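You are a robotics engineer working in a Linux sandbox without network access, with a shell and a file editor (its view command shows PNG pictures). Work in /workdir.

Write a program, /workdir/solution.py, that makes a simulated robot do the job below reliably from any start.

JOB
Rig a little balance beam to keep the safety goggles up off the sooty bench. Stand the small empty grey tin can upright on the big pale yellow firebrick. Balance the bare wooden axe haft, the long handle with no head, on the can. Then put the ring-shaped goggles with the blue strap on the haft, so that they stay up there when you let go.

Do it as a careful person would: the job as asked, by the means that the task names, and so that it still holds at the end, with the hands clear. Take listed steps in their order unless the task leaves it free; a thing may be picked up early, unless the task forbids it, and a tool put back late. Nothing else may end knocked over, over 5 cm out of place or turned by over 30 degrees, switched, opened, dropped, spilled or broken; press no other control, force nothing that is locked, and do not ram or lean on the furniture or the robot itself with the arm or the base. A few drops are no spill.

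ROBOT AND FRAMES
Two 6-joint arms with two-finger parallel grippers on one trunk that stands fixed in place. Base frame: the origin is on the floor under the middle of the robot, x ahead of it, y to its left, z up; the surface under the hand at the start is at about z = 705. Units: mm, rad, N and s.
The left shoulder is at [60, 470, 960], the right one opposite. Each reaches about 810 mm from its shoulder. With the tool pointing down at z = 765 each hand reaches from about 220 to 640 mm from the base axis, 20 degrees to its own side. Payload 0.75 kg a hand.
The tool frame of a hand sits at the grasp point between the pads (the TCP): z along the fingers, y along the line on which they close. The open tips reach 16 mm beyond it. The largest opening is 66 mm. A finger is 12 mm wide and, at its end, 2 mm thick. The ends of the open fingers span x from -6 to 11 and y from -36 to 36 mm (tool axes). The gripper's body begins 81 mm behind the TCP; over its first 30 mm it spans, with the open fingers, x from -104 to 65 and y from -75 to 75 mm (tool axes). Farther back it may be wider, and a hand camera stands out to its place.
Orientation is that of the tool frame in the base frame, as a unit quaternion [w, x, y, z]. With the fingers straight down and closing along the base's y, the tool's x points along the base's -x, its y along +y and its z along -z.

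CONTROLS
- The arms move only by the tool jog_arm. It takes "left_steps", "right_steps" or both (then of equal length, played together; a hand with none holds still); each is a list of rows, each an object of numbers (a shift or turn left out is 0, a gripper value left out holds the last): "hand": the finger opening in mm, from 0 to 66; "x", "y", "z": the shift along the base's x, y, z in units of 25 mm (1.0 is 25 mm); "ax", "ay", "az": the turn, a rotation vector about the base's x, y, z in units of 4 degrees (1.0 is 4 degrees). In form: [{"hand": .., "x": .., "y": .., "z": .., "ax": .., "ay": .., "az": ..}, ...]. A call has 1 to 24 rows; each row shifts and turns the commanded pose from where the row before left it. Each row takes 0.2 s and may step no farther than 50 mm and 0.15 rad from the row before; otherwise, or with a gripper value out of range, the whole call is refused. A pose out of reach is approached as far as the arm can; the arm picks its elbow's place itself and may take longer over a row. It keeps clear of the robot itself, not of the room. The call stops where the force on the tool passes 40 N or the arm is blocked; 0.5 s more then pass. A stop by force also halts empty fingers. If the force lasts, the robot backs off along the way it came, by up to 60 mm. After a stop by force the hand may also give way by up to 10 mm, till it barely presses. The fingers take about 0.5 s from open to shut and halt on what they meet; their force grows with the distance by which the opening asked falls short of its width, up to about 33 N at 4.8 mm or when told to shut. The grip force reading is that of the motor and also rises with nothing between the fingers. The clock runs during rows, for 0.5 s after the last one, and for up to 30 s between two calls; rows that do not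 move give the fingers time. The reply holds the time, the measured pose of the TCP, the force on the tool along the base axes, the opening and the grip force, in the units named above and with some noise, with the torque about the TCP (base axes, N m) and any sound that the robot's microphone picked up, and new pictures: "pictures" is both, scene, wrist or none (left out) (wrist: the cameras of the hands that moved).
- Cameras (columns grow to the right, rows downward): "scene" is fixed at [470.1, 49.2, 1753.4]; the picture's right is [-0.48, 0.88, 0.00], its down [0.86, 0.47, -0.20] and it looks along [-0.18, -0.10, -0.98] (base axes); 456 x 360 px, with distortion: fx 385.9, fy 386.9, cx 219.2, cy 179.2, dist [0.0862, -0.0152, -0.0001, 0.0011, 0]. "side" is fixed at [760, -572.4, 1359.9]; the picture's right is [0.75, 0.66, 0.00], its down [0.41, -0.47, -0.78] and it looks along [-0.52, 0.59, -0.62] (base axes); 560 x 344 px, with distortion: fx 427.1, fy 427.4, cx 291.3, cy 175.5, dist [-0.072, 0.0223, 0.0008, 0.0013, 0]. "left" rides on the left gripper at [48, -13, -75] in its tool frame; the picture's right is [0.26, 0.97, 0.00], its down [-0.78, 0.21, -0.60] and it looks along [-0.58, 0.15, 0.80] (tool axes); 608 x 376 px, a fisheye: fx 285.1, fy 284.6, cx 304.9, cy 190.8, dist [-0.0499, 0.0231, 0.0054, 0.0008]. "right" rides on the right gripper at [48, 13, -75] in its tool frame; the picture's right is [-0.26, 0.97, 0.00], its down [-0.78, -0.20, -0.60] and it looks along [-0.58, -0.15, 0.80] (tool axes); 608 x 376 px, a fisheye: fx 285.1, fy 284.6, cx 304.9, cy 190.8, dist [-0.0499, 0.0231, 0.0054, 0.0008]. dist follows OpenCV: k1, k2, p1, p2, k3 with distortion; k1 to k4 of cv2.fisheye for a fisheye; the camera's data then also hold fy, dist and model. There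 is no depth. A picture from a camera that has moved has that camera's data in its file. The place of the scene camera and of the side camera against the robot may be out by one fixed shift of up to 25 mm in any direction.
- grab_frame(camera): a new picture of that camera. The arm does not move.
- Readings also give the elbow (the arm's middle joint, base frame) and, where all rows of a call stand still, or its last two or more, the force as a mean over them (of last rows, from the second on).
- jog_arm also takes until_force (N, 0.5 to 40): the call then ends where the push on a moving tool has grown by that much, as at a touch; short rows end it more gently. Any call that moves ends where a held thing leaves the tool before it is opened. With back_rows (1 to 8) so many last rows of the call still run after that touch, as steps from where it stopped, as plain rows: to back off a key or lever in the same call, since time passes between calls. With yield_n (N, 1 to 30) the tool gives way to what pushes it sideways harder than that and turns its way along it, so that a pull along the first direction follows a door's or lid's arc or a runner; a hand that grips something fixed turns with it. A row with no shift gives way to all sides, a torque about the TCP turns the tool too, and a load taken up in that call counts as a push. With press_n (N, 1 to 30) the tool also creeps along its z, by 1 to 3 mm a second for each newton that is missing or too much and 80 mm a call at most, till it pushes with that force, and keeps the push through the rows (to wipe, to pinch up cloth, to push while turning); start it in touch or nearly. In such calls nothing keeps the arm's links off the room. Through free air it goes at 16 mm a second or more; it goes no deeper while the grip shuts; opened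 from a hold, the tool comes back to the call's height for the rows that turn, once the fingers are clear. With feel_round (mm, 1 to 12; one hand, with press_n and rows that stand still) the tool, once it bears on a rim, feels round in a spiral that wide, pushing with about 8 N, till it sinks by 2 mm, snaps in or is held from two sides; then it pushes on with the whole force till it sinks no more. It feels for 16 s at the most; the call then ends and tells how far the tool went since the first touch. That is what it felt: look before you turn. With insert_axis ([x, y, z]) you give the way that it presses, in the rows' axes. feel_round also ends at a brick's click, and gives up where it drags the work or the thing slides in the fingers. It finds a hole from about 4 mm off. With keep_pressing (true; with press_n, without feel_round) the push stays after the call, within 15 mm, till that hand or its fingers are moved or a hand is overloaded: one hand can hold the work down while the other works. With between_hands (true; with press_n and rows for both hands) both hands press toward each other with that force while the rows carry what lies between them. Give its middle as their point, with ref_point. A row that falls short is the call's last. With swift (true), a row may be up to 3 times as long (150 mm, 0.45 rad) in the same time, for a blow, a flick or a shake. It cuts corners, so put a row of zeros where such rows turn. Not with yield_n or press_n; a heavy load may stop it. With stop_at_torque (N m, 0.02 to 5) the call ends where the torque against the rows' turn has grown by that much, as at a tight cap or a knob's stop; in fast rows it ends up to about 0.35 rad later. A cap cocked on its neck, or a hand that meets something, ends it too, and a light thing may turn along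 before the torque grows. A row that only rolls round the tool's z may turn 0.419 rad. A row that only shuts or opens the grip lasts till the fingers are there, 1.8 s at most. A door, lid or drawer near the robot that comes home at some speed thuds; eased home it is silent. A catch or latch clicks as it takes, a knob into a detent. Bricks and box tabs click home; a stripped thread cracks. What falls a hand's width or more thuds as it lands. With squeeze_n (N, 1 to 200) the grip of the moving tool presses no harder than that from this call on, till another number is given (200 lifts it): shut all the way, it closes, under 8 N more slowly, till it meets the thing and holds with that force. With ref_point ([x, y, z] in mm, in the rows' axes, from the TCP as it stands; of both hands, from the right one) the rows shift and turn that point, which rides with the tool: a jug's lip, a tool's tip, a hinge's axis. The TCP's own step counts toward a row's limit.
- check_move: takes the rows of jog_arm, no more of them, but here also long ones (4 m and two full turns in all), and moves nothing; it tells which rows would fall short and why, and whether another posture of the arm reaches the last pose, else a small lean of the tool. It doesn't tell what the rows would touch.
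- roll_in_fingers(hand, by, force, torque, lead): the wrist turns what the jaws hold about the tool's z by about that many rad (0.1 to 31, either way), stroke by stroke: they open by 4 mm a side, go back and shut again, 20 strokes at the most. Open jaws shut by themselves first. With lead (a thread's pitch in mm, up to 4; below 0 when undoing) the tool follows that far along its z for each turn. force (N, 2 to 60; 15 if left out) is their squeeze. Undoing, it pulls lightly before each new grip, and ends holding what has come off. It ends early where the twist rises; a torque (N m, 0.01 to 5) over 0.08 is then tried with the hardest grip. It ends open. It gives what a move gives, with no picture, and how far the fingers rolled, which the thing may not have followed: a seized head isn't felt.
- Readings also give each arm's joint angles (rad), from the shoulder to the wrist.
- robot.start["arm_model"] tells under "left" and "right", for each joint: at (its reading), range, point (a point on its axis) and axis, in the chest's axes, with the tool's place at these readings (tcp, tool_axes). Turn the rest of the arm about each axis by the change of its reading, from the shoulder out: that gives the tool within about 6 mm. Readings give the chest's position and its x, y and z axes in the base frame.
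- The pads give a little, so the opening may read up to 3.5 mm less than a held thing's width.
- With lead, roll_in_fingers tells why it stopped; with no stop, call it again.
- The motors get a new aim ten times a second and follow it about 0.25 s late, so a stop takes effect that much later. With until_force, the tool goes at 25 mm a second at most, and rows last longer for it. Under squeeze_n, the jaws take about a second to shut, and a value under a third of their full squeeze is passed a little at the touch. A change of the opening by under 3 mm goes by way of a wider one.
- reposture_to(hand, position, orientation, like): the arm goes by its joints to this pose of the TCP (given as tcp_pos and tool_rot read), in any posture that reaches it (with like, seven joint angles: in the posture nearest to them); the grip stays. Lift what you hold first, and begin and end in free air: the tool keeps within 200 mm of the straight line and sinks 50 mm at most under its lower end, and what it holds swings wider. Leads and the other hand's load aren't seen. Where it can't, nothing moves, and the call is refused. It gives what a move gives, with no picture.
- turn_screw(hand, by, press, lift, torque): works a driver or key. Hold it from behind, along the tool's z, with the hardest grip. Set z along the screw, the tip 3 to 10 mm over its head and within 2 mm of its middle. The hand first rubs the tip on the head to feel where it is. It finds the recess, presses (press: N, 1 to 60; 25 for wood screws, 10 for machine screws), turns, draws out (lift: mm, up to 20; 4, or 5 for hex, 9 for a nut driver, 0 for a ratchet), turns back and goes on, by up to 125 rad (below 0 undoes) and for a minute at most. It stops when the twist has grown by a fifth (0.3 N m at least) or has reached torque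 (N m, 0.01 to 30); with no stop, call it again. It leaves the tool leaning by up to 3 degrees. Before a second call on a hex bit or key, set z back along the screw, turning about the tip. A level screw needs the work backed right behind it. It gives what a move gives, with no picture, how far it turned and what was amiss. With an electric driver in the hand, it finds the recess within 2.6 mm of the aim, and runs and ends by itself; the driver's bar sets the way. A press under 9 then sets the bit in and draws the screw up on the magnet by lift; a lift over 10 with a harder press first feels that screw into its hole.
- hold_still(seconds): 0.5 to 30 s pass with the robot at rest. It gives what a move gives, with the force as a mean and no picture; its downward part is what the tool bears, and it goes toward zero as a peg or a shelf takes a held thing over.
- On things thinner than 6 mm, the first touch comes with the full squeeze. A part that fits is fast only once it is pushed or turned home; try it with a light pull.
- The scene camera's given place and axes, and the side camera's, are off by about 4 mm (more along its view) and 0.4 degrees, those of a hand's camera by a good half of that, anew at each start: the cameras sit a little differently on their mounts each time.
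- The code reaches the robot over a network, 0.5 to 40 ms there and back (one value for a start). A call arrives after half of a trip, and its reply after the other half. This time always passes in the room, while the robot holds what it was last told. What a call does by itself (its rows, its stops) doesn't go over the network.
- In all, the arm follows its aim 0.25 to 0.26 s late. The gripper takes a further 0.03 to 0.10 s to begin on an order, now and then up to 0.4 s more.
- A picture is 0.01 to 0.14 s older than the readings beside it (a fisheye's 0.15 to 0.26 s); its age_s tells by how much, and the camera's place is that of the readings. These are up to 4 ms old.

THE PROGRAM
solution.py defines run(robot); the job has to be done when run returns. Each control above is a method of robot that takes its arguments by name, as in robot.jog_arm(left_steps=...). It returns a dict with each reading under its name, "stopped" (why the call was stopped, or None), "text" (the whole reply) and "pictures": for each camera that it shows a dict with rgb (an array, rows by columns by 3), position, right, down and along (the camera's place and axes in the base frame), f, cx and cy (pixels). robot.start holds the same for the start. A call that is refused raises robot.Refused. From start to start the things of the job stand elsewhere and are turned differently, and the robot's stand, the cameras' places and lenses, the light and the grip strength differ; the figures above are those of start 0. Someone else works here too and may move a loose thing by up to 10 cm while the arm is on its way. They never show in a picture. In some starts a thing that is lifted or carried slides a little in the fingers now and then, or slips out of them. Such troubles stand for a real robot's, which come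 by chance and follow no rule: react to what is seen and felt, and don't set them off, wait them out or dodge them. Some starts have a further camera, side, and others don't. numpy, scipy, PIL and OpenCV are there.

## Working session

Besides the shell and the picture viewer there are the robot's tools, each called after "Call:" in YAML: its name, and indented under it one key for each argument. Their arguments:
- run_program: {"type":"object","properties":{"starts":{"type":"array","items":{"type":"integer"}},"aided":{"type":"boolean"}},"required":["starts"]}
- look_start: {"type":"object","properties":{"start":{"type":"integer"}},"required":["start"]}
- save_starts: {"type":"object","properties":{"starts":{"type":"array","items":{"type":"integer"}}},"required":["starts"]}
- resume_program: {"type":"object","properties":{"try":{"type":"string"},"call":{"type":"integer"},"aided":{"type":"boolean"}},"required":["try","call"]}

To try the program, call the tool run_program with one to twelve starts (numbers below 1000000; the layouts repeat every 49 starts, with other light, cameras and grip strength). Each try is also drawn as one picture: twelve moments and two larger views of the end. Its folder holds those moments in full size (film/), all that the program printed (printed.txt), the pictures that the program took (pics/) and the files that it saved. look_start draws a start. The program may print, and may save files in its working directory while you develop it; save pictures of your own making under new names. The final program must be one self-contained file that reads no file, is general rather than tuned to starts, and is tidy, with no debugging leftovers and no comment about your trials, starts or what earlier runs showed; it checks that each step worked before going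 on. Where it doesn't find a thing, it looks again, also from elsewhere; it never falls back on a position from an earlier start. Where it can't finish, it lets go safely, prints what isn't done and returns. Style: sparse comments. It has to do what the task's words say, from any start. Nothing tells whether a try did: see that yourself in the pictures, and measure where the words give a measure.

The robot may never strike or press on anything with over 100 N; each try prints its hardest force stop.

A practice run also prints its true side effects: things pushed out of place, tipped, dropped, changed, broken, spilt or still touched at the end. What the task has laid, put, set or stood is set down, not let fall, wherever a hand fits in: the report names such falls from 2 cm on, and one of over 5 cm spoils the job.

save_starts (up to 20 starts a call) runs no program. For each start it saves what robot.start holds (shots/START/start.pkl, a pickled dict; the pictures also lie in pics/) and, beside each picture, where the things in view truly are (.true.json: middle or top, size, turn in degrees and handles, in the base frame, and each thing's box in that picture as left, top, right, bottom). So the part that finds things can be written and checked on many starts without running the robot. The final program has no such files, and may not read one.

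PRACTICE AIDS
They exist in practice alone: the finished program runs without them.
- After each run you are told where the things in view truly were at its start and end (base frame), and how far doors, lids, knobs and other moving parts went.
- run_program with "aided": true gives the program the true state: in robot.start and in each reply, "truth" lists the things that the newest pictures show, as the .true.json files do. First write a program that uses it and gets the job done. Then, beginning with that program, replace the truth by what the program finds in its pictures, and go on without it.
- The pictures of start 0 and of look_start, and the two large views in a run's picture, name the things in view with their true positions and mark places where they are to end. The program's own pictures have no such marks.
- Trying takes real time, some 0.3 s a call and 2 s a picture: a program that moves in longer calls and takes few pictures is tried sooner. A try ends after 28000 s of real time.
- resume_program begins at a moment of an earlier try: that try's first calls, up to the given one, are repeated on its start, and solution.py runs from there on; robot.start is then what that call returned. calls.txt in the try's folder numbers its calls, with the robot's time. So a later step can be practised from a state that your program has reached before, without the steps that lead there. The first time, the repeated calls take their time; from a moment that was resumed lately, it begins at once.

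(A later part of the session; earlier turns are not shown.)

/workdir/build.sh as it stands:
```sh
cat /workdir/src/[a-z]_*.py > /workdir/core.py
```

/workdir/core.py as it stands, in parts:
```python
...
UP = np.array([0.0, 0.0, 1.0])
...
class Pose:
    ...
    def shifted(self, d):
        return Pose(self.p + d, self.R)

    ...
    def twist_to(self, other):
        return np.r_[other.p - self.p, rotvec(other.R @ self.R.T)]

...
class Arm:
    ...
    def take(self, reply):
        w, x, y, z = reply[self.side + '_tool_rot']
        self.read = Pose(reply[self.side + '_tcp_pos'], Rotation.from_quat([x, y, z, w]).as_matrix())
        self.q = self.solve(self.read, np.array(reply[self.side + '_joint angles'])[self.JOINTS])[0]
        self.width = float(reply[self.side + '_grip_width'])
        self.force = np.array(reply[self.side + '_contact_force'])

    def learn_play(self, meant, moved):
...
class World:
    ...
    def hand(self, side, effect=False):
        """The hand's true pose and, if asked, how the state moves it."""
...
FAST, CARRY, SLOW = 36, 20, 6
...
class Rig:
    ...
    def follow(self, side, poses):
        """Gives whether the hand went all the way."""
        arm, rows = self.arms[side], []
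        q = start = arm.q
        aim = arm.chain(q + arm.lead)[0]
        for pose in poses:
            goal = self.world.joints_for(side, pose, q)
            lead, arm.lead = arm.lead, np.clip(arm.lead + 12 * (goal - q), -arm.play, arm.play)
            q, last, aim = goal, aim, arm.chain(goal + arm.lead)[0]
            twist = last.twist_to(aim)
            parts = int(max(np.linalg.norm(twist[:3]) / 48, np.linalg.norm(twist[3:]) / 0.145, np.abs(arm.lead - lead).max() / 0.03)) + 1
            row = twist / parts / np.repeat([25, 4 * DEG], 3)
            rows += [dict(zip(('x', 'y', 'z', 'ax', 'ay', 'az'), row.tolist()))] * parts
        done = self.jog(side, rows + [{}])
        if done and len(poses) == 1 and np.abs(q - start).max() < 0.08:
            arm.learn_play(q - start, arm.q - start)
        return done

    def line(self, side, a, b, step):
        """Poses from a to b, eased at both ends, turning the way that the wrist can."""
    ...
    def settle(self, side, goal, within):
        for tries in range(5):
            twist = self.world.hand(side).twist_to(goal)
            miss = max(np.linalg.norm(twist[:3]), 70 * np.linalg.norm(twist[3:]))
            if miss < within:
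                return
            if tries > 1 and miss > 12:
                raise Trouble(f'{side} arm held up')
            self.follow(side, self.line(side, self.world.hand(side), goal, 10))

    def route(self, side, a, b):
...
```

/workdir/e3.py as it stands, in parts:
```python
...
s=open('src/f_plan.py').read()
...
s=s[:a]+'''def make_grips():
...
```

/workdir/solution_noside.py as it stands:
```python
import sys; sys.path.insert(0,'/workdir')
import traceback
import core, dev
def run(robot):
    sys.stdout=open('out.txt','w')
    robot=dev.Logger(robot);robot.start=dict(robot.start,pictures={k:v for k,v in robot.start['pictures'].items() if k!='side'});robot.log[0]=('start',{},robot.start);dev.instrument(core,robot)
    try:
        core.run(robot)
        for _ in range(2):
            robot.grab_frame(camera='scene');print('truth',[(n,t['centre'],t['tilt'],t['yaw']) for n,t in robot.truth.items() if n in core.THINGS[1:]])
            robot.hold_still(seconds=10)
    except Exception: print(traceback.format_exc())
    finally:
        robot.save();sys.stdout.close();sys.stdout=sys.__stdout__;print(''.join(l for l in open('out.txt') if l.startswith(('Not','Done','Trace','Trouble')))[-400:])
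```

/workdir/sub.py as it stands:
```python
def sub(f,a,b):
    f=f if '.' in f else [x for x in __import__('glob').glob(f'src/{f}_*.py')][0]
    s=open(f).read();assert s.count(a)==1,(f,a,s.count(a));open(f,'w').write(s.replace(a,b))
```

```bash
cd /workdir && sed -n 66,122p runs/033_start67/out.txt | cut -c1-260; cat dev.py
```

```text
       width 42.1
 61 r n7 to [528 -66 919] miss [-1.1  0.2  3. ] [ 0.1 -0.7 -0.2] F[ 1  1 -8] w42.1 play[ 2 21  3  3  4  3]
 62 r n4 to [529 -66 956] miss [-0.3 -1.9  0.1] [ 0.2  0.  -0.3] F[ 5  4 -6] w42.1 play[ 2 21  3  3  4  3]
 63   right b52:1.00 c125:0.85 h0:0.00 g60:1.00   b[1 3 0] c[3 3 0]t0/0 h[1 4 0]t0/5 g[3 1 0]t0/1
 63 == survey
 64 r n18 to [ 300 -480 1080] miss [ -0.5  -1.9 -21.2] [-0.7  1.6  0.5] F[ 1  1 -9] w42.1 play[ 2 21  3  3  4  3]
 65   scene b110:1.00 c60:0.90 h174:1.00 g185:0.82   b[1 3 0] c[3 3 0]t0/0 h[1 4 0]t0/5 g[3 2 0]t0/1
 66   left  b1:0.00 c24:0.97 h30:0.64 g46:0.91   b[0 4 0] c[2 3 0]t0/0 h[1 5 0]t0/5 g[2 2 0]t0/1
 67   right b13:1.00 c15:1.00 h238:1.00 g33:0.77   b[1 3 0] c[2 3 0]t0/0 h[1 5 0]t0/5 g[3 2 0]t0/1
PLAN haft c3.7 1.05 right lean 35 at [ 0.   0.  21.2] op 56 1s
 67 == pick_up haft
 67 == fingers right 56
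       width 55.8
 69 r n18 to [ 360 -270  813] miss [3.5 2.4 6. ] [-0.1 -1.5  0.2] F[-12  -4   4] w55.8 play[ 2 21  3  3  4  3]
 70   right b18:0.94 c59:0.99 h89:0.97 g84:0.79   b[1 3 0] c[3 3 0]t0/0 h[2 5 0]t0/5 g[3 2 0]t0/1
 71   scene b109:1.00 c60:0.95 h83:1.00 g185:0.83   b[1 3 0] c[3 3 0]t0/0 h[2 5 0]t0/5 g[3 2 0]t0/1
 72 r n7 to [ 358 -238  768] miss [0.8 1.3 0.5] [ 0.  -0.4 -0.2] F[-9 -5  7] w55.8 play[ 2 21  3  3  4  3]
 73 r n1 to [ 358 -238  768] miss [-2.2 -0.6  1. ] [0.1 0.6 0.3] F[ 8  2 -6] w55.8 play[ 2 21  3  3  3  3]
 74 r n1 to [ 358 -238  768] miss [ 0.2  0.6 -1.8] [ 0.  -0.  -0.4] F[  3   2 -12] w55.8 play[ 2 19  3  3  2  3]
 75 r n1 to [ 358 -238  768] miss [-1.3 -1.3 -0.9] [-0.3  0.3  0.2] F[ 2 -1  6] w55.8 play[ 2 19  3  3  2  3]
 76 r n1 to [ 358 -238  768] miss [-0.  -0.4  0.5] [-0.  -0.1  0.2] F[3 2 5] w55.8 play[ 2 19  3  4  2  3]
 77   right b19:0.97 c55:0.88 h89:0.99 g68:0.72   b[2 4 0] c[4 3 0]t0/0 h[2 5 0]t0/5 g[4 3 0]t0/1
 78 r n6 to [ 357 -223  726] miss [ 2.8  3.3 -0.8] [ 0.2 -0.5  0.1] F[-13  -9  16] w55.2 play[ 2 19  3  4  2  3]
STOP stopped in row 2 (right hand): the force on the tool passed its limit at 40 N (the readings are from after the stop); the commanded pose is now the measured one
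 79 r n1 to [ 357 -223  726] miss [ 1.5  2.8 -0.8] [ 0.2 -0.3 -0. ] F[ 0 -1 -1] w60.5 play[ 2 19  3  4  2  3]
 80 r n1 to [ 357 -223  726] miss [ 0.5  2.7 -0.9] [ 0.  -0.2  0.2] F[-11 -13  21] w57.8 play[ 5 21  5  6  3  3]
 81 r n1 to [ 357 -223  726] miss [ 0.1  2.8 -0.8] [ 0.  -0.2  0.2] F[-15 -18  24] w58.0 play[ 8 22  7  8  4  3]
STOP stopped in row 2 (right hand): the force on the tool passed its limit at 40 N (the readings are from after the stop); the commanded pose is now the measured one
 82 r n1 to [ 357 -223  726] miss [-0.7  2.5 -1.2] [ 0.  -0.2  0.3] F[ 0  0 -1] w58.0 play[ 8 22  7  8  4  3]
 83 r n1 to [ 357 -223  726] miss [-1.3  2.2 -1.2] [-0.1  0.3  0.1] F[ -6 -13  21] w58.7 play[10 24  8  8  4  3]
 84   right b20:0.28 c37:0.95 h109:0.87 g73:0.81   b[3 4 0] c[5 3 0]t0/0 h[3 5 0]t0/5 g[4 3 0]t0/1
 85 r n1 to [ 358 -223  726] miss [-0.2  2.1 -0. ] [-0.   0.1  0.3] F[ -7 -13  19] w58.2 play[12 25 11 11  5  6]
 86 r n1 to [ 358 -223  726] miss [-0.8  1.8  0.1] [ 0.2 -0.3  0.3] F[-11 -17  19] w57.9 play[12 25 10  8  5  4]
 87 r n1 to [ 358 -223  726] miss [-1.1  1.2 -0.3] [-0.1  0.3  0.2] F[  9 -14  19] w58.2 play[12 25  9  5  5  3]
 88 r n1 to [ 358 -223  726] miss [-1.2  0.6 -0.3] [ 0.   0.2 -0.2] F[ -8 -20  23] w58.4 play[12 25  8  4  4  3]
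 88 == grasp haft right 29 25
 88 == fingers right 0
       width 28.6
 91   right b0:0.00 c0:0.00 h67:0.86 g71:0.81   b[3 4 0] c[4 3 0]t0/0 h*[4 2 1]t1/4 g[4 3 0]t0/1
 92 r n5 to [ 356 -222  751] miss [0.9 2.5 2.2] [ 0.3 -0.3 -0.3] F[  9   6 -15] w28.6 play[12 25  8  4  4  3]
 93   right b0:0.00 c0:0.00 h70:0.78 g64:0.85   b[3 4 0] c[4 3 0]t0/0 h*[3 3 1]t1/5 g[4 3 0]t0/1
 94   scene b110:1.00 c60:0.90 h78:1.00 g184:0.82   b[3 4 0] c[4 3 0]t0/0 h*[3 4 0]t1/5 g[4 3 0]t0/1
 94 == carry haft right
 95 r n15 to [ 355 -224  969] miss [-3.1 -1.2  1.2] [ 0.4 -0.1 -0.2] F[ -1   2 -14] w28.6 play[12 25  8  4  4  3]
 96   right b45:1.00 c66:0.89 h68:0.74 g4:1.00   b[3 4 0] c[5 3 0]t0/0 h*[4 5 1]t0/5 g[5 3 0]t0/1
 97 r n18 to [523 -22 969] miss [ 3.2 -3.4 19.8] [ 2.1 -0.8 -0.5] F[-22 -19  -8] w28.6 play[12 25  8  4  4  3]
 98   right b0:0.00 c39:1.00 h69:0.99 g177:0.87   b[3 4 0] c[5 4 0]t0/0 h*[5 4 1]t2/5 g[5 3 0]t0/1
 99 r n2 to [523 -22 944] miss [-6.5  8.7  6.5] [ 0.2 -0.3  1.5] F[8 8 2] w28.6 play[12 25  8  4  4  3]
100   right b0:0.00 c49:0.92 h71:0.98 g137:0.86   b[3 4 0] c[4 3 0]t0/0 h*[5 4 3]t0/5 g[5 3 0]t0/1
101   scene b38:1.00 c0:0.00 h66:0.97 g184:0.82   b[3 4 0] c[4 3 0]t0/0 h*[4 4 3]t0/5 g[5 3 0]t0/1
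101 == set_down haft right
102 r n5 to [523 -20 922] miss [ 8.1 -8.1 -6.9] [-0.1  0.2 -1. ] F[0 0 4] w28.6 play[12 25  8  4  4  3]
103 r n2 to [523 -20 922] miss [-8.4  7.7 -0.2] [-0.1  0.2  0.7] F[4 3 4] w28.6 play[12 25  8  4  4  3]
104 r n2 to [523 -20 922] miss [ 9.6 -8.2  3.9] [ 0.4 -0.2 -0.9] F[ 8  7 -2] w28.6 play[12 25  8  4  4  3]
Trouble: right arm held up
104 == put_back haft right
106 r n32 to [ 358 -222  751] miss [ -5.3   7.1 -17.1] [-2.3 -0.9  1.5] F[-8 -2  5] w28.3 play[12 25  8  4  4  3]
import pickle,time,os,cv2,numpy as np
class Logger:
    def __init__(s,robot):
        s._r=robot;s.start=robot.start;s.Refused=robot.Refused;s.log=[('start',{},robot.start)];s.truth={}
        s.see(robot.start)
    def see(s,o):
        for t in o.get('truth') or []: s.truth[t['name'].split()[-1].replace('fire','')]=t
    def __getattr__(s,n):
        f=getattr(s._r,n)
        def g(**k):
            o=f(**k);s.log.append((n,k,o));s.see(o);return o
        return g
    def note(s,*a): s.log.append(('note',a,{}))
    def save(s): pickle.dump(s.log,open('log.pkl','wb'))
class Replay:
    class Refused(Exception): pass
        s.log=[e for e in pickle.load(open(path,'rb')) if e[0]!='note'];s.start=s.log[0][2];s.i=0
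    def __getattr__(s,n):
        def g(**k):
            s.i+=1
            if s.i>=len(s.log) or s.log[s.i][0]!=n: raise SystemExit(f'replay diverged at {s.i}')
            return s.log[s.i][2]
        return g
def overlay(C,W,pic,scale=1):
    im=cv2.resize(np.uint8(pic.rgb[...,::-1]),None,fx=scale,fy=scale,interpolation=cv2.INTER_CUBIC)
    names=[n for n in C.THINGS if n in W.base]
    if names:
        uv,nn,col,D,blur,own=W.trace(pic,names,W.fronts(pic,names))
        for u,k in zip(uv,own): cv2.circle(im,tuple(np.int32(((u+.5)*scale-.5)*16)),12,{'brick':(0,0,255),'can':(0,255,0),'haft':(255,0,255),'goggles':(0,128,255)}[names[k]],-1,cv2.LINE_AA,4)
    return im
def instrument(C,robot,out='ov'):
    os.makedirs(out,exist_ok=True);np.set_printoptions(suppress=True,precision=1,linewidth=200)
    N=lambda:len(robot.log)-1
    fit=C.World.fit;last={}
    def fit2(W,pic,names):
        r=fit(W,pic,names);last.update(r);return r
    C.World.fit=fit2
    def errs(W):
        o=''
        for n in C.THINGS:
            if n in W.base and n in robot.truth:
                p=W.pose(n);t=robot.truth[n];c=p([0,0,{'brick':32,'can':60,'haft':11,'goggles':37.5}[n]])
                o+=f" {n[0]}{'*' if W.holder[n] else ''}{np.round(c-t['centre'],0).astype(int)}"+(f"t{np.degrees(p.tilt()):.0f}/{t['tilt']}" if n!='brick' else '')
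        return o
    obs=C.World.observe
    def obs2(W,pic,*a,**k):
        last.clear();r=obs(W,pic,*a,**k)
        print(f'{N():3d}   {pic.name:5s}',' '.join(f'{n[0]}{v[0]}:{v[1]:.2f}' for n,v in last.items()),'MISSING '+str(r[1]) if r[1] else '',errs(W))
        im=overlay(C,W,pic);cv2.putText(im,f'{N()} {pic.name}',(5,20),0,0.6,(0,255,255),2);cv2.imwrite(f'{out}/{N():03d}_{pic.name}.jpg',im)
        return r
    C.World.observe=obs2
    sea=C.World.search
    def sea2(W,pics,name,*a,**k):
        t=time.time();r=sea(W,pics,name,*a,**k);T=robot.truth.get(name)
        print(f'SEARCH {N():3d} {name}:',r,errs(W) if r else '',T and (T['centre'],T['tilt']),f'{time.time()-t:.0f}s');return r
    C.World.search=sea2
    fol=C.Rig.follow
    def fol2(R,side,poses,*a,**k):
        try:
            r=fol(R,side,poses,*a,**k)
            if not r: print('STOP',robot.log[-1][2]['stopped'])
            return r
        finally:
            t=R.world.hand(side).twist_to(poses[-1]);A=R.arms[side]
            print(f'{N():3d} {side[0]} n{len(poses)} to {np.round(poses[-1].p).astype(int)} miss {t[:3]} {np.degrees(t[3:])} F{np.round(A.force).astype(int)} w{A.width} play{np.round(1000*A.play).astype(int)}')
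    C.Rig.follow=fol2
    best=C.Planner.best
    def best2(P,name,poses):
        t=time.time();r=best(P,name,poses);k=r.pick
        print('PLAN',r.name,f'c{r.cost:.1f}',f'ASIDE{r.choice.p}{np.degrees(r.choice.yaw()):.0f}' if isinstance(r.choice,C.Pose) else r.choice and round(r.choice,2),k and f'{k.side} lean {np.degrees(np.arccos(-k.grip.pose.R[2,2])):.0f} at {k.grip.pose.p} op {k.grip.opening}',f'{time.time()-t:.0f}s')
        return r
    C.Planner.best=best2
    ref=C.World.refit
    def ref2(W,pic,name,names,before,result):
        r=ref(W,pic,name,names,before,result)
        if r[0] is not before: print('REFIT',name,pic.name,np.round(result[name],2).tolist(),np.round(r[1][name],2).tolist())
        last.update(r[1]);return r
    C.World.refit=ref2
    for m in [m for m in vars(C.Job) if m in('pick_up','set_down','carry','put_back','seat_goggles','survey','find','let_go','watch','ease_grip','grasp')]+['fingers']:
        def wrap(f,m):
            def g(J,*a,**k):
                print(f'{N():3d} == {m}',*[x for x in a if isinstance(x,(str,int))],flush=True);r=f(J,*a,**k)
                if m=='watch': print('WATCH',r)
                if m=='ease_grip':
                    g=J.world.pose('goggles');h=J.world.pose('haft');n=h.inv()(g(C.NOTCH))
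                    print('SIT',abs(r)<0.105,f'roll {np.degrees(g.R[2,0]):.1f} notch {n} true tilt',robot.truth.get('goggles',{}).get('tilt'))
                if m=='fingers': print('       width',J.arms[a[0]].width)
                return r
            return g
        setattr(C.Job,m,wrap(getattr(C.Job,m),m))
    fm=C.Job.find_mouth
    def fm2(J,pictures):
        def prof(frame,ev,arg):
            if ev=='return' and frame.f_code.co_name=='find_mouth': print('MOUTH',np.round(frame.f_locals['views'],2).tolist(),J.world.pose('can').R[:,2])
        sm=C.sample;st=[]
        def sm2(im,uv): r=sm(im,uv);st.append(round(float(r[...,0].std()),3));return r
        C.sample=sm2;import sys;sys.setprofile(prof)
        try: fm(J,pictures)
        finally: sys.setprofile(None);C.sample=sm;print('MOUTH std',st)
    C.Job.find_mouth=fm2
```

```bash
cd /workdir && ls runs | sed 's/_.*//' | sort | uniq -c | tail -16 | tr '\n' ' '; cat > t30.py <<'EOF'
import re,glob,collections,numpy as np
rows=[]
for f in sorted(glob.glob('runs/0[1-3]*_start*/out.txt')):
    if f<'runs/015': continue
    phase='';
    for l in open(f):
        m=re.match(r'\s*(\d+) == (\w+) ?(\w*)',l)
        if m and m[2]!='fingers': phase=m[2]+' '+m[3]
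        m=re.match(r'\s*(\d+) ([lr]) n(\d+) to \[(.*?)\] miss \[(.*?)\] \[(.*?)\] F\[(.*?)\] w([\d.]+) play\[(.*?)\]',l)
        if m:
            v=lambda s:np.array(s.split(),float)
            rows.append((f,int(m[1]),phase,int(m[3]),v(m[4]),v(m[5]),v(m[7]),float(m[8]),v(m[9])))
print(len(rows))
g=collections.defaultdict(list)
for r in rows:
    key=r[2]
    if key=='pick_up haft': key+=' low' if r[4][2]<740 else ' high'
    g[key].append(r[6][2])
for k,v in g.items(): print(f'{k:24s}',len(v),np.percentile(v,[1,10,50,90,97,99,100]).round())
print()
for r in rows:
    if r[2].startswith('pick_up') and r[6][2]>=13: print(r[0][5:-8],r[1],r[2],r[3],r[4],r[5],r[6],r[7],r[8])
EOF
python t30.py
```

```text
     12 019       1 020       1 021       1 022       1 023       5 024       5 025       1 026       1 027      12 028       1 029       1 030       1 031      12 032      12 033       4 core 6200
                         104 [-10.  -8.  -1.   5.   6.   8.  11.]
survey                   447 [-11. -10.  -8.   5.   6.   7.   9.]
pick_up can              701 [-11.  -8.   1.   5.   6.   7.   9.]
grasp can                70 [-14. -12. -10.  -9.  -9.  -9.  -9.]
set_down can             459 [-10.  -5.   0.   6.   8.  10.  13.]
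let_go right             202 [-10. -10.  -8.  -4.  -2.  -2.  -1.]
pick_up haft high        295 [-12.  -9.   4.   7.   8.   8.   8.]
pick_up haft low         317 [-12.  -9.   5.   9.  13.  21.  24.]
grasp haft               84 [-17. -16. -14. -12.  -5.   0.   2.]
set_down haft            538 [-12.  -8.  -2.   4.   6.   8.  14.]
pick_up goggles          761 [-11.  -8.   3.   6.   8.   8.  30.]
grasp goggles            332 [-13. -11.  -3.   5.   7.  10.  13.]
set_down goggles         286 [-12. -10.   4.   6.   7.   8.  11.]
watch left               941 [-10.  -7.   0.   6.   7.  11.  34.]
let_go left              256 [-12. -10.  -9.  -4.  -1.   0.   2.]
find goggles             171 [-10.  -9.  -6.   2.   6.   6.   7.]
carry can                64 [-12. -10.  -2.   4.   5.   6.   7.]
carry haft               65 [-14. -13.  -6.   4.   5.   5.   5.]
carry goggles            84 [-12. -10.  -6.   6.   7.   8.   8.]
ease_grip left           15 [-9. -8. -2.  6.  6.  6.  6.]
put_back haft            8 [-9. -4.  4.  7.  8.  9.  9.]

025_start36 77 pick_up haft 1 [ 385. -213.  726.] [0.5 0.6 0.1] [-13.  -8.  16.] 56.6 [ 3. 19.  6.  3.  2.  5.]
031_start43 27 pick_up goggles 3 [296. 634. 789.] [-10.3  -6.  -15.4] [19.  9. 27.] 40.1 [ 6. 20.  8.  8.  6.  8.]
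031_start43 36 pick_up goggles 18 [313. 681. 809.] [1.3 5.  3.5] [ -8. -16.  14.] 40.1 [ 6. 20.  8.  8.  6.  8.]
031_start43 41 pick_up goggles 7 [295. 633. 789.] [-12.3 -10.  -14.9] [16. 15. 30.] 39.7 [ 6. 20.  8.  8.  6.  8.]
033_start67 78 pick_up haft 6 [ 357. -223.  726.] [ 2.8  3.3 -0.8] [-13.  -9.  16.] 55.2 [ 2. 19.  3.  4.  2.  3.]
033_start67 80 pick_up haft 1 [ 357. -223.  726.] [ 0.5  2.7 -0.9] [-11. -13.  21.] 57.8 [ 5. 21.  5.  6.  3.  3.]
033_start67 81 pick_up haft 1 [ 357. -223.  726.] [ 0.1  2.8 -0.8] [-15. -18.  24.] 58.0 [ 8. 22.  7.  8.  4.  3.]
033_start67 83 pick_up haft 1 [ 357. -223.  726.] [-1.3  2.2 -1.2] [ -6. -13.  21.] 58.7 [10. 24.  8.  8.  4.  3.]
033_start67 85 pick_up haft 1 [ 358. -223.  726.] [-0.2  2.1 -0. ] [ -7. -13.  19.] 58.2 [12. 25. 11. 11.  5.  6.]
033_start67 86 pick_up haft 1 [ 358. -223.  726.] [-0.8  1.8  0.1] [-11. -17.  19.] 57.9 [12. 25. 10.  8.  5.  4.]
033_start67 87 pick_up haft 1 [ 358. -223.  726.] [-1.1  1.2 -0.3] [  9. -14.  19.] 58.2 [12. 25.  9.  5.  5.  3.]
033_start67 88 pick_up haft 1 [ 358. -223.  726.] [-1.2  0.6 -0.3] [ -8. -20.  23.] 58.4 [12. 25.  8.  4.  4.  3.]
033_start67 128 pick_up haft 6 [ 356. -221.  727.] [0.6 1.4 0.2] [-11.  -9.  13.] 55.9 [ 3. 26.  8.  3.  6.  3.]
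```

```bash
cd /workdir && python - <<'EOF'
from sub import sub
sub('c', """        self.force = np.array(reply[self.side + '_contact_force'])
""", """        # Friction alone reads as a smaller push from below than this.
        self.borne = reply[self.side + '_contact_force'][2] > 12
""")
sub('e', """        if done and len(poses) == 1 and np.abs(q - start).max() < 0.08:
""", """        if done and not arm.borne and len(poses) == 1 and np.abs(q - start).max() < 0.08:
""")
sub('e', """        for tries in range(5):
            twist = self.world.hand(side).twist_to(goal)
""", """        \"\"\"Correct what is left of the way; a hand that rests on something rises a little rather than drag.\"\"\"
        for tries in range(5):
            if self.arms[side].borne:
                goal = goal.shifted(2.5 * UP)
            twist = self.world.hand(side).twist_to(goal)
""")
sub('e', """            self.follow(side, self.line(side, self.world.hand(side), goal, 10))
""", """            self.follow(side, self.line(side, self.world.hand(side), goal, CARRY))
""")
EOF
grep -n "\.force" src/*.py mock.py dev.py t*.py | head; cat sub.py
```

```text
dev.py:66:            print(f'{N():3d} {side[0]} n{len(poses)} to {np.round(poses[-1].p).astype(int)} miss {t[:3]} {np.degrees(t[3:])} F{np.round(A.force).astype(int)} w{A.width} play{np.round(1000*A.play).astype(int)}')
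t12.py:14:                Fs.append((606-np.linalg.norm(sp),np.degrees(np.arccos(-A.read.R[2,2])),np.linalg.norm(A.force),A.force@u,A.force[2],A.read.p[2]))
def sub(f,a,b):
    f=f if '.' in f else [x for x in __import__('glob').glob(f'src/{f}_*.py')][0]
    s=open(f).read();assert s.count(a)==1,(f,a,s.count(a));open(f,'w').write(s.replace(a,b))
```

```bash
cd /workdir && python - <<'EOF'
from sub import sub
sub('dev.py',"F{np.round(A.force).astype(int)}","F{np.round(next(e[2] for e in robot.log[::-1] if side+'_contact_force' in e[2])[side+'_contact_force']).astype(int)}")
EOF
sh build.sh && diff core.py safe_032.py; cp solution_noside.py solution.py; cat resumer.py | head -40
```

```text
411,412c411
<         # Friction alone reads as a smaller push from below than this.
<         self.borne = reply[self.side + '_contact_force'][2] > 12
---
>         self.force = np.array(reply[self.side + '_contact_force'])
831c830
<         if done and not arm.borne and len(poses) == 1 and np.abs(q - start).max() < 0.08:
---
>         if done and len(poses) == 1 and np.abs(q - start).max() < 0.08:
857d855
<         """Correct what is left of the way; a hand that rests on something rises a little rather than drag."""
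859,860d856
<             if self.arms[side].borne:
<                 goal = goal.shifted(2.5 * UP)
867c863
<             self.follow(side, self.line(side, self.world.hand(side), goal, CARRY))
---
>             self.follow(side, self.line(side, self.world.hand(side), goal, 10))
import sys; sys.path.insert(0,'/workdir')
import traceback,numpy as np
import core, dev
class Stop(BaseException): pass
def make(what,until=None,every=False):
  def run(robot):
    sys.stdout=open('out.txt','w');robot=dev.Logger(robot);dev.instrument(core,robot)
    ini,step=core.Job.__init__,core.Job.do_step
    def ini2(J,r):
        ini(J,r);J.fixed_cameras=['scene','side'];J.handled.update(core.THINGS[1:] if every else [what])
        if what!='can':
            for c in('scene','side'): J.picture(c)
            for n,h in(('brick',32),('can',60),('haft',11))[:core.THINGS.index(what)]:
                t=robot.truth[n];J.world.put(n,core.level(np.array(t['centre'])-[0,0,h],t['yaw']*core.DEG),core.spread([2,2,.3],[.15,.15,1]));J.placed.add(n)
    def step2(J,name):
        if name==until: raise Stop
        return step(J,name)
    core.Job.__init__,core.Job.do_step=ini2,step2
    try: core.run(robot)
    except Stop: pass
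    except Exception: print(traceback.format_exc())
    finally:
        robot.save();sys.stdout.close();sys.stdout=sys.__stdout__;print(''.join(l for l in open('out.txt') if l.startswith(('Not','Trace','Trouble','PLAN','STOP','MOUTH')))[-900:])
  return run
```

Call:
run_program:
  starts: [67,75,76,77,78,79,80,81]
  aided: true

```text
start 67: the program ran to its end; ended at 321 s after 222 calls; force stops 0; side effects: none; picture: runs/034_start67/film.png
truly, at the start (base frame, mm): tin water can middle [516.0, -324.0, 765.0], turned 160.0 degrees; yellow firebrick middle [527.0, -55.0, 737.0], turned 107.0 degrees; hickory axe haft middle [355.0, -228.0, 716.0], turned -85.0 degrees; safety goggles middle [503.0, 270.0, 742.0], turned -105.0 degrees; centre punch middle [685.0, 0.0, 711.0], turned 0.0 degrees
truly, at the end (base frame, mm): tin water can middle [528.0, -55.0, 829.0], turned -119.0 degrees; yellow firebrick middle [527.0, -55.0, 737.0], turned 107.0 degrees; hickory axe haft middle [525.0, -55.0, 899.0], turned -120.0 degrees; safety goggles middle [518.0, -70.0, 937.0], turned 152.0 degrees; vice jaw middle [252.0, 690.0, 775.0], slid to 0.0 (shut 0.0, open 80.0); vice screw bar middle [177.0, 690.0, 751.0], turned to 0.0 degrees (shut 0.0, open 200.0); beeswax tin middle [430.0, -670.0, 716.0], turned -90.0 degrees; outside callipers middle [478.0, 619.0, 709.0], turned 90.0 degrees
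truly, parts that move: vice jaw slides from 0 (shut) to 80 (open) mm: 0 at the start, 0 to 0 on the way, 0 at the end; vice screw bar turns from 0 (shut) to 200 (open) degrees: 0 at the start, 0 to 0 on the way, 0 at the end; calliper leg turns from 0 (shut) to 60 (open) degrees: 0 at the start, 0 to 0 on the way, 0 at the end; forge door turns from 0 (shut) to 100 (open) degrees: 0 at the start, 0 to 0 on the way, 0 at the end
Trouble: can moved
Trouble: goggles slipped out of the fingers

start 75: the program ran to its end; ended at 372 s after 242 calls; force stops 0; side effects: none; picture: runs/034_start75/film.png
truly, at the start (base frame, mm): tin water can middle [508.0, -377.0, 765.0], turned -62.0 degrees; yellow firebrick middle [519.0, 97.0, 737.0], turned -96.0 degrees; hickory axe haft middle [328.0, -124.0, 716.0], turned -105.0 degrees; safety goggles middle [392.0, 371.0, 742.0], turned 4.0 degrees; centre punch middle [635.0, 50.0, 711.0], turned 0.0 degrees
truly, at the end (base frame, mm): tin water can middle [516.0, 71.0, 829.0], turned -98.0 degrees; yellow firebrick middle [519.0, 97.0, 737.0], turned -96.0 degrees; hickory axe haft middle [517.0, 71.0, 899.0], turned -82.0 degrees; safety goggles middle [521.0, 53.0, 937.0], turned -171.0 degrees; beeswax tin middle [380.0, -620.0, 716.0], turned -90.0 degrees; vice jaw middle [202.0, 740.0, 775.0], slid to 0.0 (shut 0.0, open 80.0); outside callipers middle [428.0, 668.0, 709.0], turned 90.0 degrees
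truly, parts that move: vice jaw slides from 0 (shut) to 80 (open) mm: 0 at the start, 0 to 0 on the way, 0 at the end; calliper leg turns from 0 (shut) to 60 (open) degrees: 0 at the start, 0 to 0 on the way, 0 at the end; forge door turns from 0 (shut) to 100 (open) degrees: 0 at the start, 0 to 0 on the way, 0 at the end; forge gas knob turns from 0 (shut) to 90 (open) degrees: 0 at the start, 0 to 0 on the way, 0 at the end; vice screw bar turns from 0 (shut) to 200 (open) degrees: 0 at the start, 0 to 0 on the way, 0 at the end; bench grinder switch turns from -7 (shut) to 7 (open) degrees: -7 at the start, -7 to -7 on the way, -7 at the end
Trouble: goggles moved

start 76: the program ran to its end; ended at 272 s after 195 calls; force stops 0; side effects: none; picture: runs/034_start76/film.png
truly, at the start (base frame, mm): tin water can middle [482.0, -271.0, 765.0], turned 8.0 degrees; yellow firebrick middle [460.0, -47.0, 737.0], turned 142.0 degrees; hickory axe haft middle [292.0, 244.0, 716.0], turned 92.0 degrees; safety goggles middle [451.0, 234.0, 742.0], turned 109.0 degrees; ball-pein hammer middle [650.0, -267.0, 717.0], turned 90.0 degrees
truly, at the end (base frame, mm): tin water can middle [415.0, -11.0, 829.0], turned 22.0 degrees; yellow firebrick middle [460.0, -47.0, 737.0], turned 142.0 degrees; hickory axe haft middle [415.0, -8.0, 899.0], turned 105.0 degrees; safety goggles middle [420.0, -26.0, 937.0], turned -164.0 degrees; beeswax tin middle [380.0, -620.0, 716.0], turned -90.0 degrees; vice jaw middle [202.0, 740.0, 775.0], slid to 0.0 (shut 0.0, open 80.0); outside callipers middle [428.0, 668.0, 709.0], turned 90.0 degrees
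truly, parts that move: vice jaw slides from 0 (shut) to 80 (open) mm: 0 at the start, 0 to 0 on the way, 0 at the end; calliper leg turns from 0 (shut) to 60 (open) degrees: 0 at the start, 0 to 0 on the way, 0 at the end; forge door turns from 0 (shut) to 100 (open) degrees: 0 at the start, 0 to 0 on the way, 0 at the end
Trouble: goggles not at the expected place

start 77: the program ran to its end; ended at 308 s after 217 calls; force stops 0; side effects: none; picture: runs/034_start77/film.png
truly, at the start (base frame, mm): tin water can middle [513.0, -283.0, 765.0], turned 31.0 degrees; yellow firebrick middle [503.0, 29.0, 737.0], turned -88.0 degrees; hickory axe haft middle [375.0, -190.0, 716.0], turned -81.0 degrees; safety goggles middle [387.0, 294.0, 742.0], turned -151.0 degrees; ball-pein hammer middle [650.0, -267.0, 717.0], turned 90.0 degrees; centre punch middle [635.0, 50.0, 711.0], turned 0.0 degrees; cross-pein hammer middle [665.0, 340.0, 721.0], turned -90.0 degrees; bottom fuller middle [750.0, -200.0, 749.0], turned -90.0 degrees
truly, at the end (base frame, mm): tin water can middle [504.0, 2.0, 829.0], turned 77.0 degrees; yellow firebrick middle [503.0, 29.0, 737.0], turned -88.0 degrees; hickory axe haft middle [504.0, 0.0, 899.0], turned -113.0 degrees; safety goggles middle [497.0, -17.0, 937.0], turned 158.0 degrees; beeswax tin middle [380.0, -620.0, 716.0], turned -90.0 degrees; vice jaw middle [202.0, 740.0, 775.0], slid to 0.0 (shut 0.0, open 80.0); outside callipers middle [428.0, 669.0, 709.0], turned 90.0 degrees; calliper leg middle [450.0, 636.0, 707.0], turned to 0.0 degrees (shut 0.0, open 60.0)
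truly, parts that move: vice jaw slides from 0 (shut) to 80 (open) mm: 0 at the start, 0 to 0 on the way, 0 at the end; calliper leg turns from 0 (shut) to 60 (open) degrees: 0 at the start, 0 to 0 on the way, 0 at the end; forge door turns from 0 (shut) to 100 (open) degrees: 0 at the start, 0 to 0 on the way, 0 at the end
Trouble: can moved
Trouble: haft slipped out of the fingers

start 78: the program ran to its end; ended at 248 s after 171 calls; force stops 0; side effects: none; picture: runs/034_start78/film.png
truly, at the start (base frame, mm): tin water can middle [475.0, -336.0, 765.0], turned -174.0 degrees; yellow firebrick middle [500.0, -50.0, 737.0], turned -90.0 degrees; hickory axe haft middle [372.0, -256.0, 716.0], turned -89.0 degrees; safety goggles middle [464.0, 205.0, 742.0], turned 129.0 degrees; centre punch middle [635.0, 0.0, 711.0], turned 0.0 degrees; cross-pein hammer middle [665.0, 290.0, 721.0], turned -90.0 degrees; round hot punch middle [680.0, -35.0, 714.0], turned 0.0 degrees; ball-pein hammer middle [650.0, -317.0, 717.0], turned 90.0 degrees
truly, at the end (base frame, mm): tin water can middle [500.0, -52.0, 829.0], turned 84.0 degrees; yellow firebrick middle [500.0, -50.0, 737.0], turned -90.0 degrees; hickory axe haft middle [501.0, -49.0, 899.0], turned -120.0 degrees; safety goggles middle [492.0, -68.0, 937.0], turned 152.0 degrees; vice jaw middle [202.0, 690.0, 775.0], slid to 0.0 (shut 0.0, open 80.0); beeswax tin middle [380.0, -670.0, 716.0], turned -90.0 degrees; outside callipers middle [428.0, 618.0, 709.0], turned 90.0 degrees; calliper leg middle [450.0, 586.0, 707.0], turned to 0.0 degrees (shut 0.0, open 60.0); vice screw bar middle [127.0, 690.0, 751.0], turned to 0.0 degrees (shut 0.0, open 200.0)
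truly, parts that move: vice jaw slides from 0 (shut) to 80 (open) mm: 0 at the start, 0 to 0 on the way, 0 at the end; calliper leg turns from 0 (shut) to 60 (open) degrees: 0 at the start, 0 to 0 on the way, 0 at the end; vice screw bar turns from 0 (shut) to 200 (open) degrees: 0 at the start, 0 to 0 on the way, 0 at the end; forge door turns from 0 (shut) to 100 (open) degrees: 0 at the start, 0 to 0 on the way, 0 at the end

start 79: the program ran to its end; ended at 246 s after 170 calls; force stops 0; side effects: none; picture: runs/034_start79/film.png
truly, at the start (base frame, mm): tin water can middle [504.0, -362.0, 765.0], turned -59.0 degrees; yellow firebrick middle [486.0, -125.0, 737.0], turned 96.0 degrees; hickory axe haft middle [371.0, -280.0, 716.0], turned -90.0 degrees; safety goggles middle [410.0, 233.0, 742.0], turned -111.0 degrees; centre punch middle [635.0, 0.0, 711.0], turned 0.0 degrees; round hot punch middle [680.0, -35.0, 714.0], turned 0.0 degrees; cross-pein hammer middle [665.0, 290.0, 721.0], turned -90.0 degrees; ball-pein hammer middle [650.0, -317.0, 717.0], turned 90.0 degrees; lid middle [755.0, -360.0, 781.0], turned -90.0 degrees
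truly, at the end (base frame, mm): tin water can middle [482.0, -97.0, 829.0], turned -146.0 degrees; yellow firebrick middle [486.0, -125.0, 737.0], turned 96.0 degrees; hickory axe haft middle [481.0, -96.0, 899.0], turned -120.0 degrees; safety goggles middle [473.0, -113.0, 937.0], turned 150.0 degrees; vice jaw middle [202.0, 690.0, 775.0], slid to 0.0 (shut 0.0, open 80.0); beeswax tin middle [380.0, -670.0, 716.0], turned -90.0 degrees; outside callipers middle [428.0, 618.0, 709.0], turned 90.0 degrees; calliper leg middle [450.0, 586.0, 707.0], turned to 0.0 degrees (shut 0.0, open 60.0); vice screw bar middle [127.0, 690.0, 751.0], turned to 0.0 degrees (shut 0.0, open 200.0)
truly, parts that move: vice jaw slides from 0 (shut) to 80 (open) mm: 0 at the start, 0 to 0 on the way, 0 at the end; calliper leg turns from 0 (shut) to 60 (open) degrees: 0 at the start, 0 to 0 on the way, 0 at the end; vice screw bar turns from 0 (shut) to 200 (open) degrees: 0 at the start, 0 to 0 on the way, 0 at the end; forge door turns from 0 (shut) to 100 (open) degrees: 0 at the start, 0 to 0 on the way, 0 at the end

start 80: the program ran to its end; ended at 254 s after 171 calls; force stops 0; side effects: none; picture: runs/034_start80/film.png
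truly, at the start (base frame, mm): tin water can middle [422.0, -245.0, 765.0], turned 6.0 degrees; yellow firebrick middle [460.0, -46.0, 737.0], turned 107.0 degrees; hickory axe haft middle [308.0, 300.0, 716.0], turned 93.0 degrees; safety goggles middle [501.0, 237.0, 742.0], turned -177.0 degrees; ball-pein hammer middle [650.0, -267.0, 717.0], turned 90.0 degrees; centre punch middle [635.0, 50.0, 711.0], turned 0.0 degrees; round hot punch middle [680.0, 15.0, 714.0], turned 0.0 degrees; cross-pein hammer middle [665.0, 340.0, 721.0], turned -90.0 degrees
truly, at the end (base frame, mm): tin water can middle [445.0, 6.0, 829.0], turned 94.0 degrees; yellow firebrick middle [460.0, -46.0, 737.0], turned 107.0 degrees; hickory axe haft middle [443.0, 6.0, 899.0], turned -68.0 degrees; safety goggles middle [449.0, -10.0, 937.0], turned -157.0 degrees; beeswax tin middle [380.0, -620.0, 716.0], turned -90.0 degrees; vice jaw middle [202.0, 740.0, 775.0], slid to 0.0 (shut 0.0, open 80.0); outside callipers middle [428.0, 668.0, 709.0], turned 90.0 degrees; calliper leg middle [450.0, 636.0, 707.0], turned to 0.0 degrees (shut 0.0, open 60.0)
truly, parts that move: vice jaw slides from 0 (shut) to 80 (open) mm: 0 at the start, 0 to 0 on the way, 0 at the end; calliper leg turns from 0 (shut) to 60 (open) degrees: 0 at the start, 0 to 0 on the way, 0 at the end

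start 81: the program ran to its end; ended at 360 s after 247 calls; force stops 0; side effects: none; picture: runs/034_start81/film.png
truly, at the start (base frame, mm): tin water can middle [505.0, -348.0, 765.0], turned 152.0 degrees; yellow firebrick middle [491.0, -130.0, 737.0], turned 82.0 degrees; hickory axe haft middle [347.0, -318.0, 716.0], turned -80.0 degrees; safety goggles middle [450.0, 344.0, 742.0], turned 124.0 degrees
truly, at the end (base frame, mm): tin water can middle [495.0, -101.0, 829.0], turned 137.0 degrees; yellow firebrick middle [491.0, -130.0, 737.0], turned 82.0 degrees; hickory axe haft middle [495.0, -103.0, 899.0], turned -122.0 degrees; safety goggles middle [487.0, -115.0, 937.0], turned 144.0 degrees; vice jaw middle [202.0, 690.0, 775.0], slid to 0.0 (shut 0.0, open 80.0); beeswax tin middle [380.0, -670.0, 716.0], turned -90.0 degrees; outside callipers middle [428.0, 618.0, 709.0], turned 90.0 degrees; calliper leg middle [450.0, 586.0, 707.0], turned to 0.0 degrees (shut 0.0, open 60.0); vice screw bar middle [127.0, 690.0, 751.0], turned to 0.0 degrees (shut 0.0, open 200.0)
truly, parts that move: vice jaw slides from 0 (shut) to 80 (open) mm: 0 at the start, 0 to 0 on the way, 0 at the end; calliper leg turns from 0 (shut) to 60 (open) degrees: 0 at the start, 0 to 0 on the way, 0 at the end; vice screw bar turns from 0 (shut) to 200 (open) degrees: 0 at the start, 0 to 0 on the way, 0 at the end; forge door turns from 0 (shut) to 100 (open) degrees: 0 at the start, 0 to 0 on the way, 0 at the end; bench grinder switch turns from -7 (shut) to 7 (open) degrees: -7 at the start, -7 to -7 on the way, -7 at the end; bench grinder wheels turns from 0 (shut) to 180 (open) degrees: 0 at the start, 0 to 0 on the way, 0 at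 the end
Trouble: can not seen in the hand
Trouble: can not at the expected place
Trouble: can moved
```

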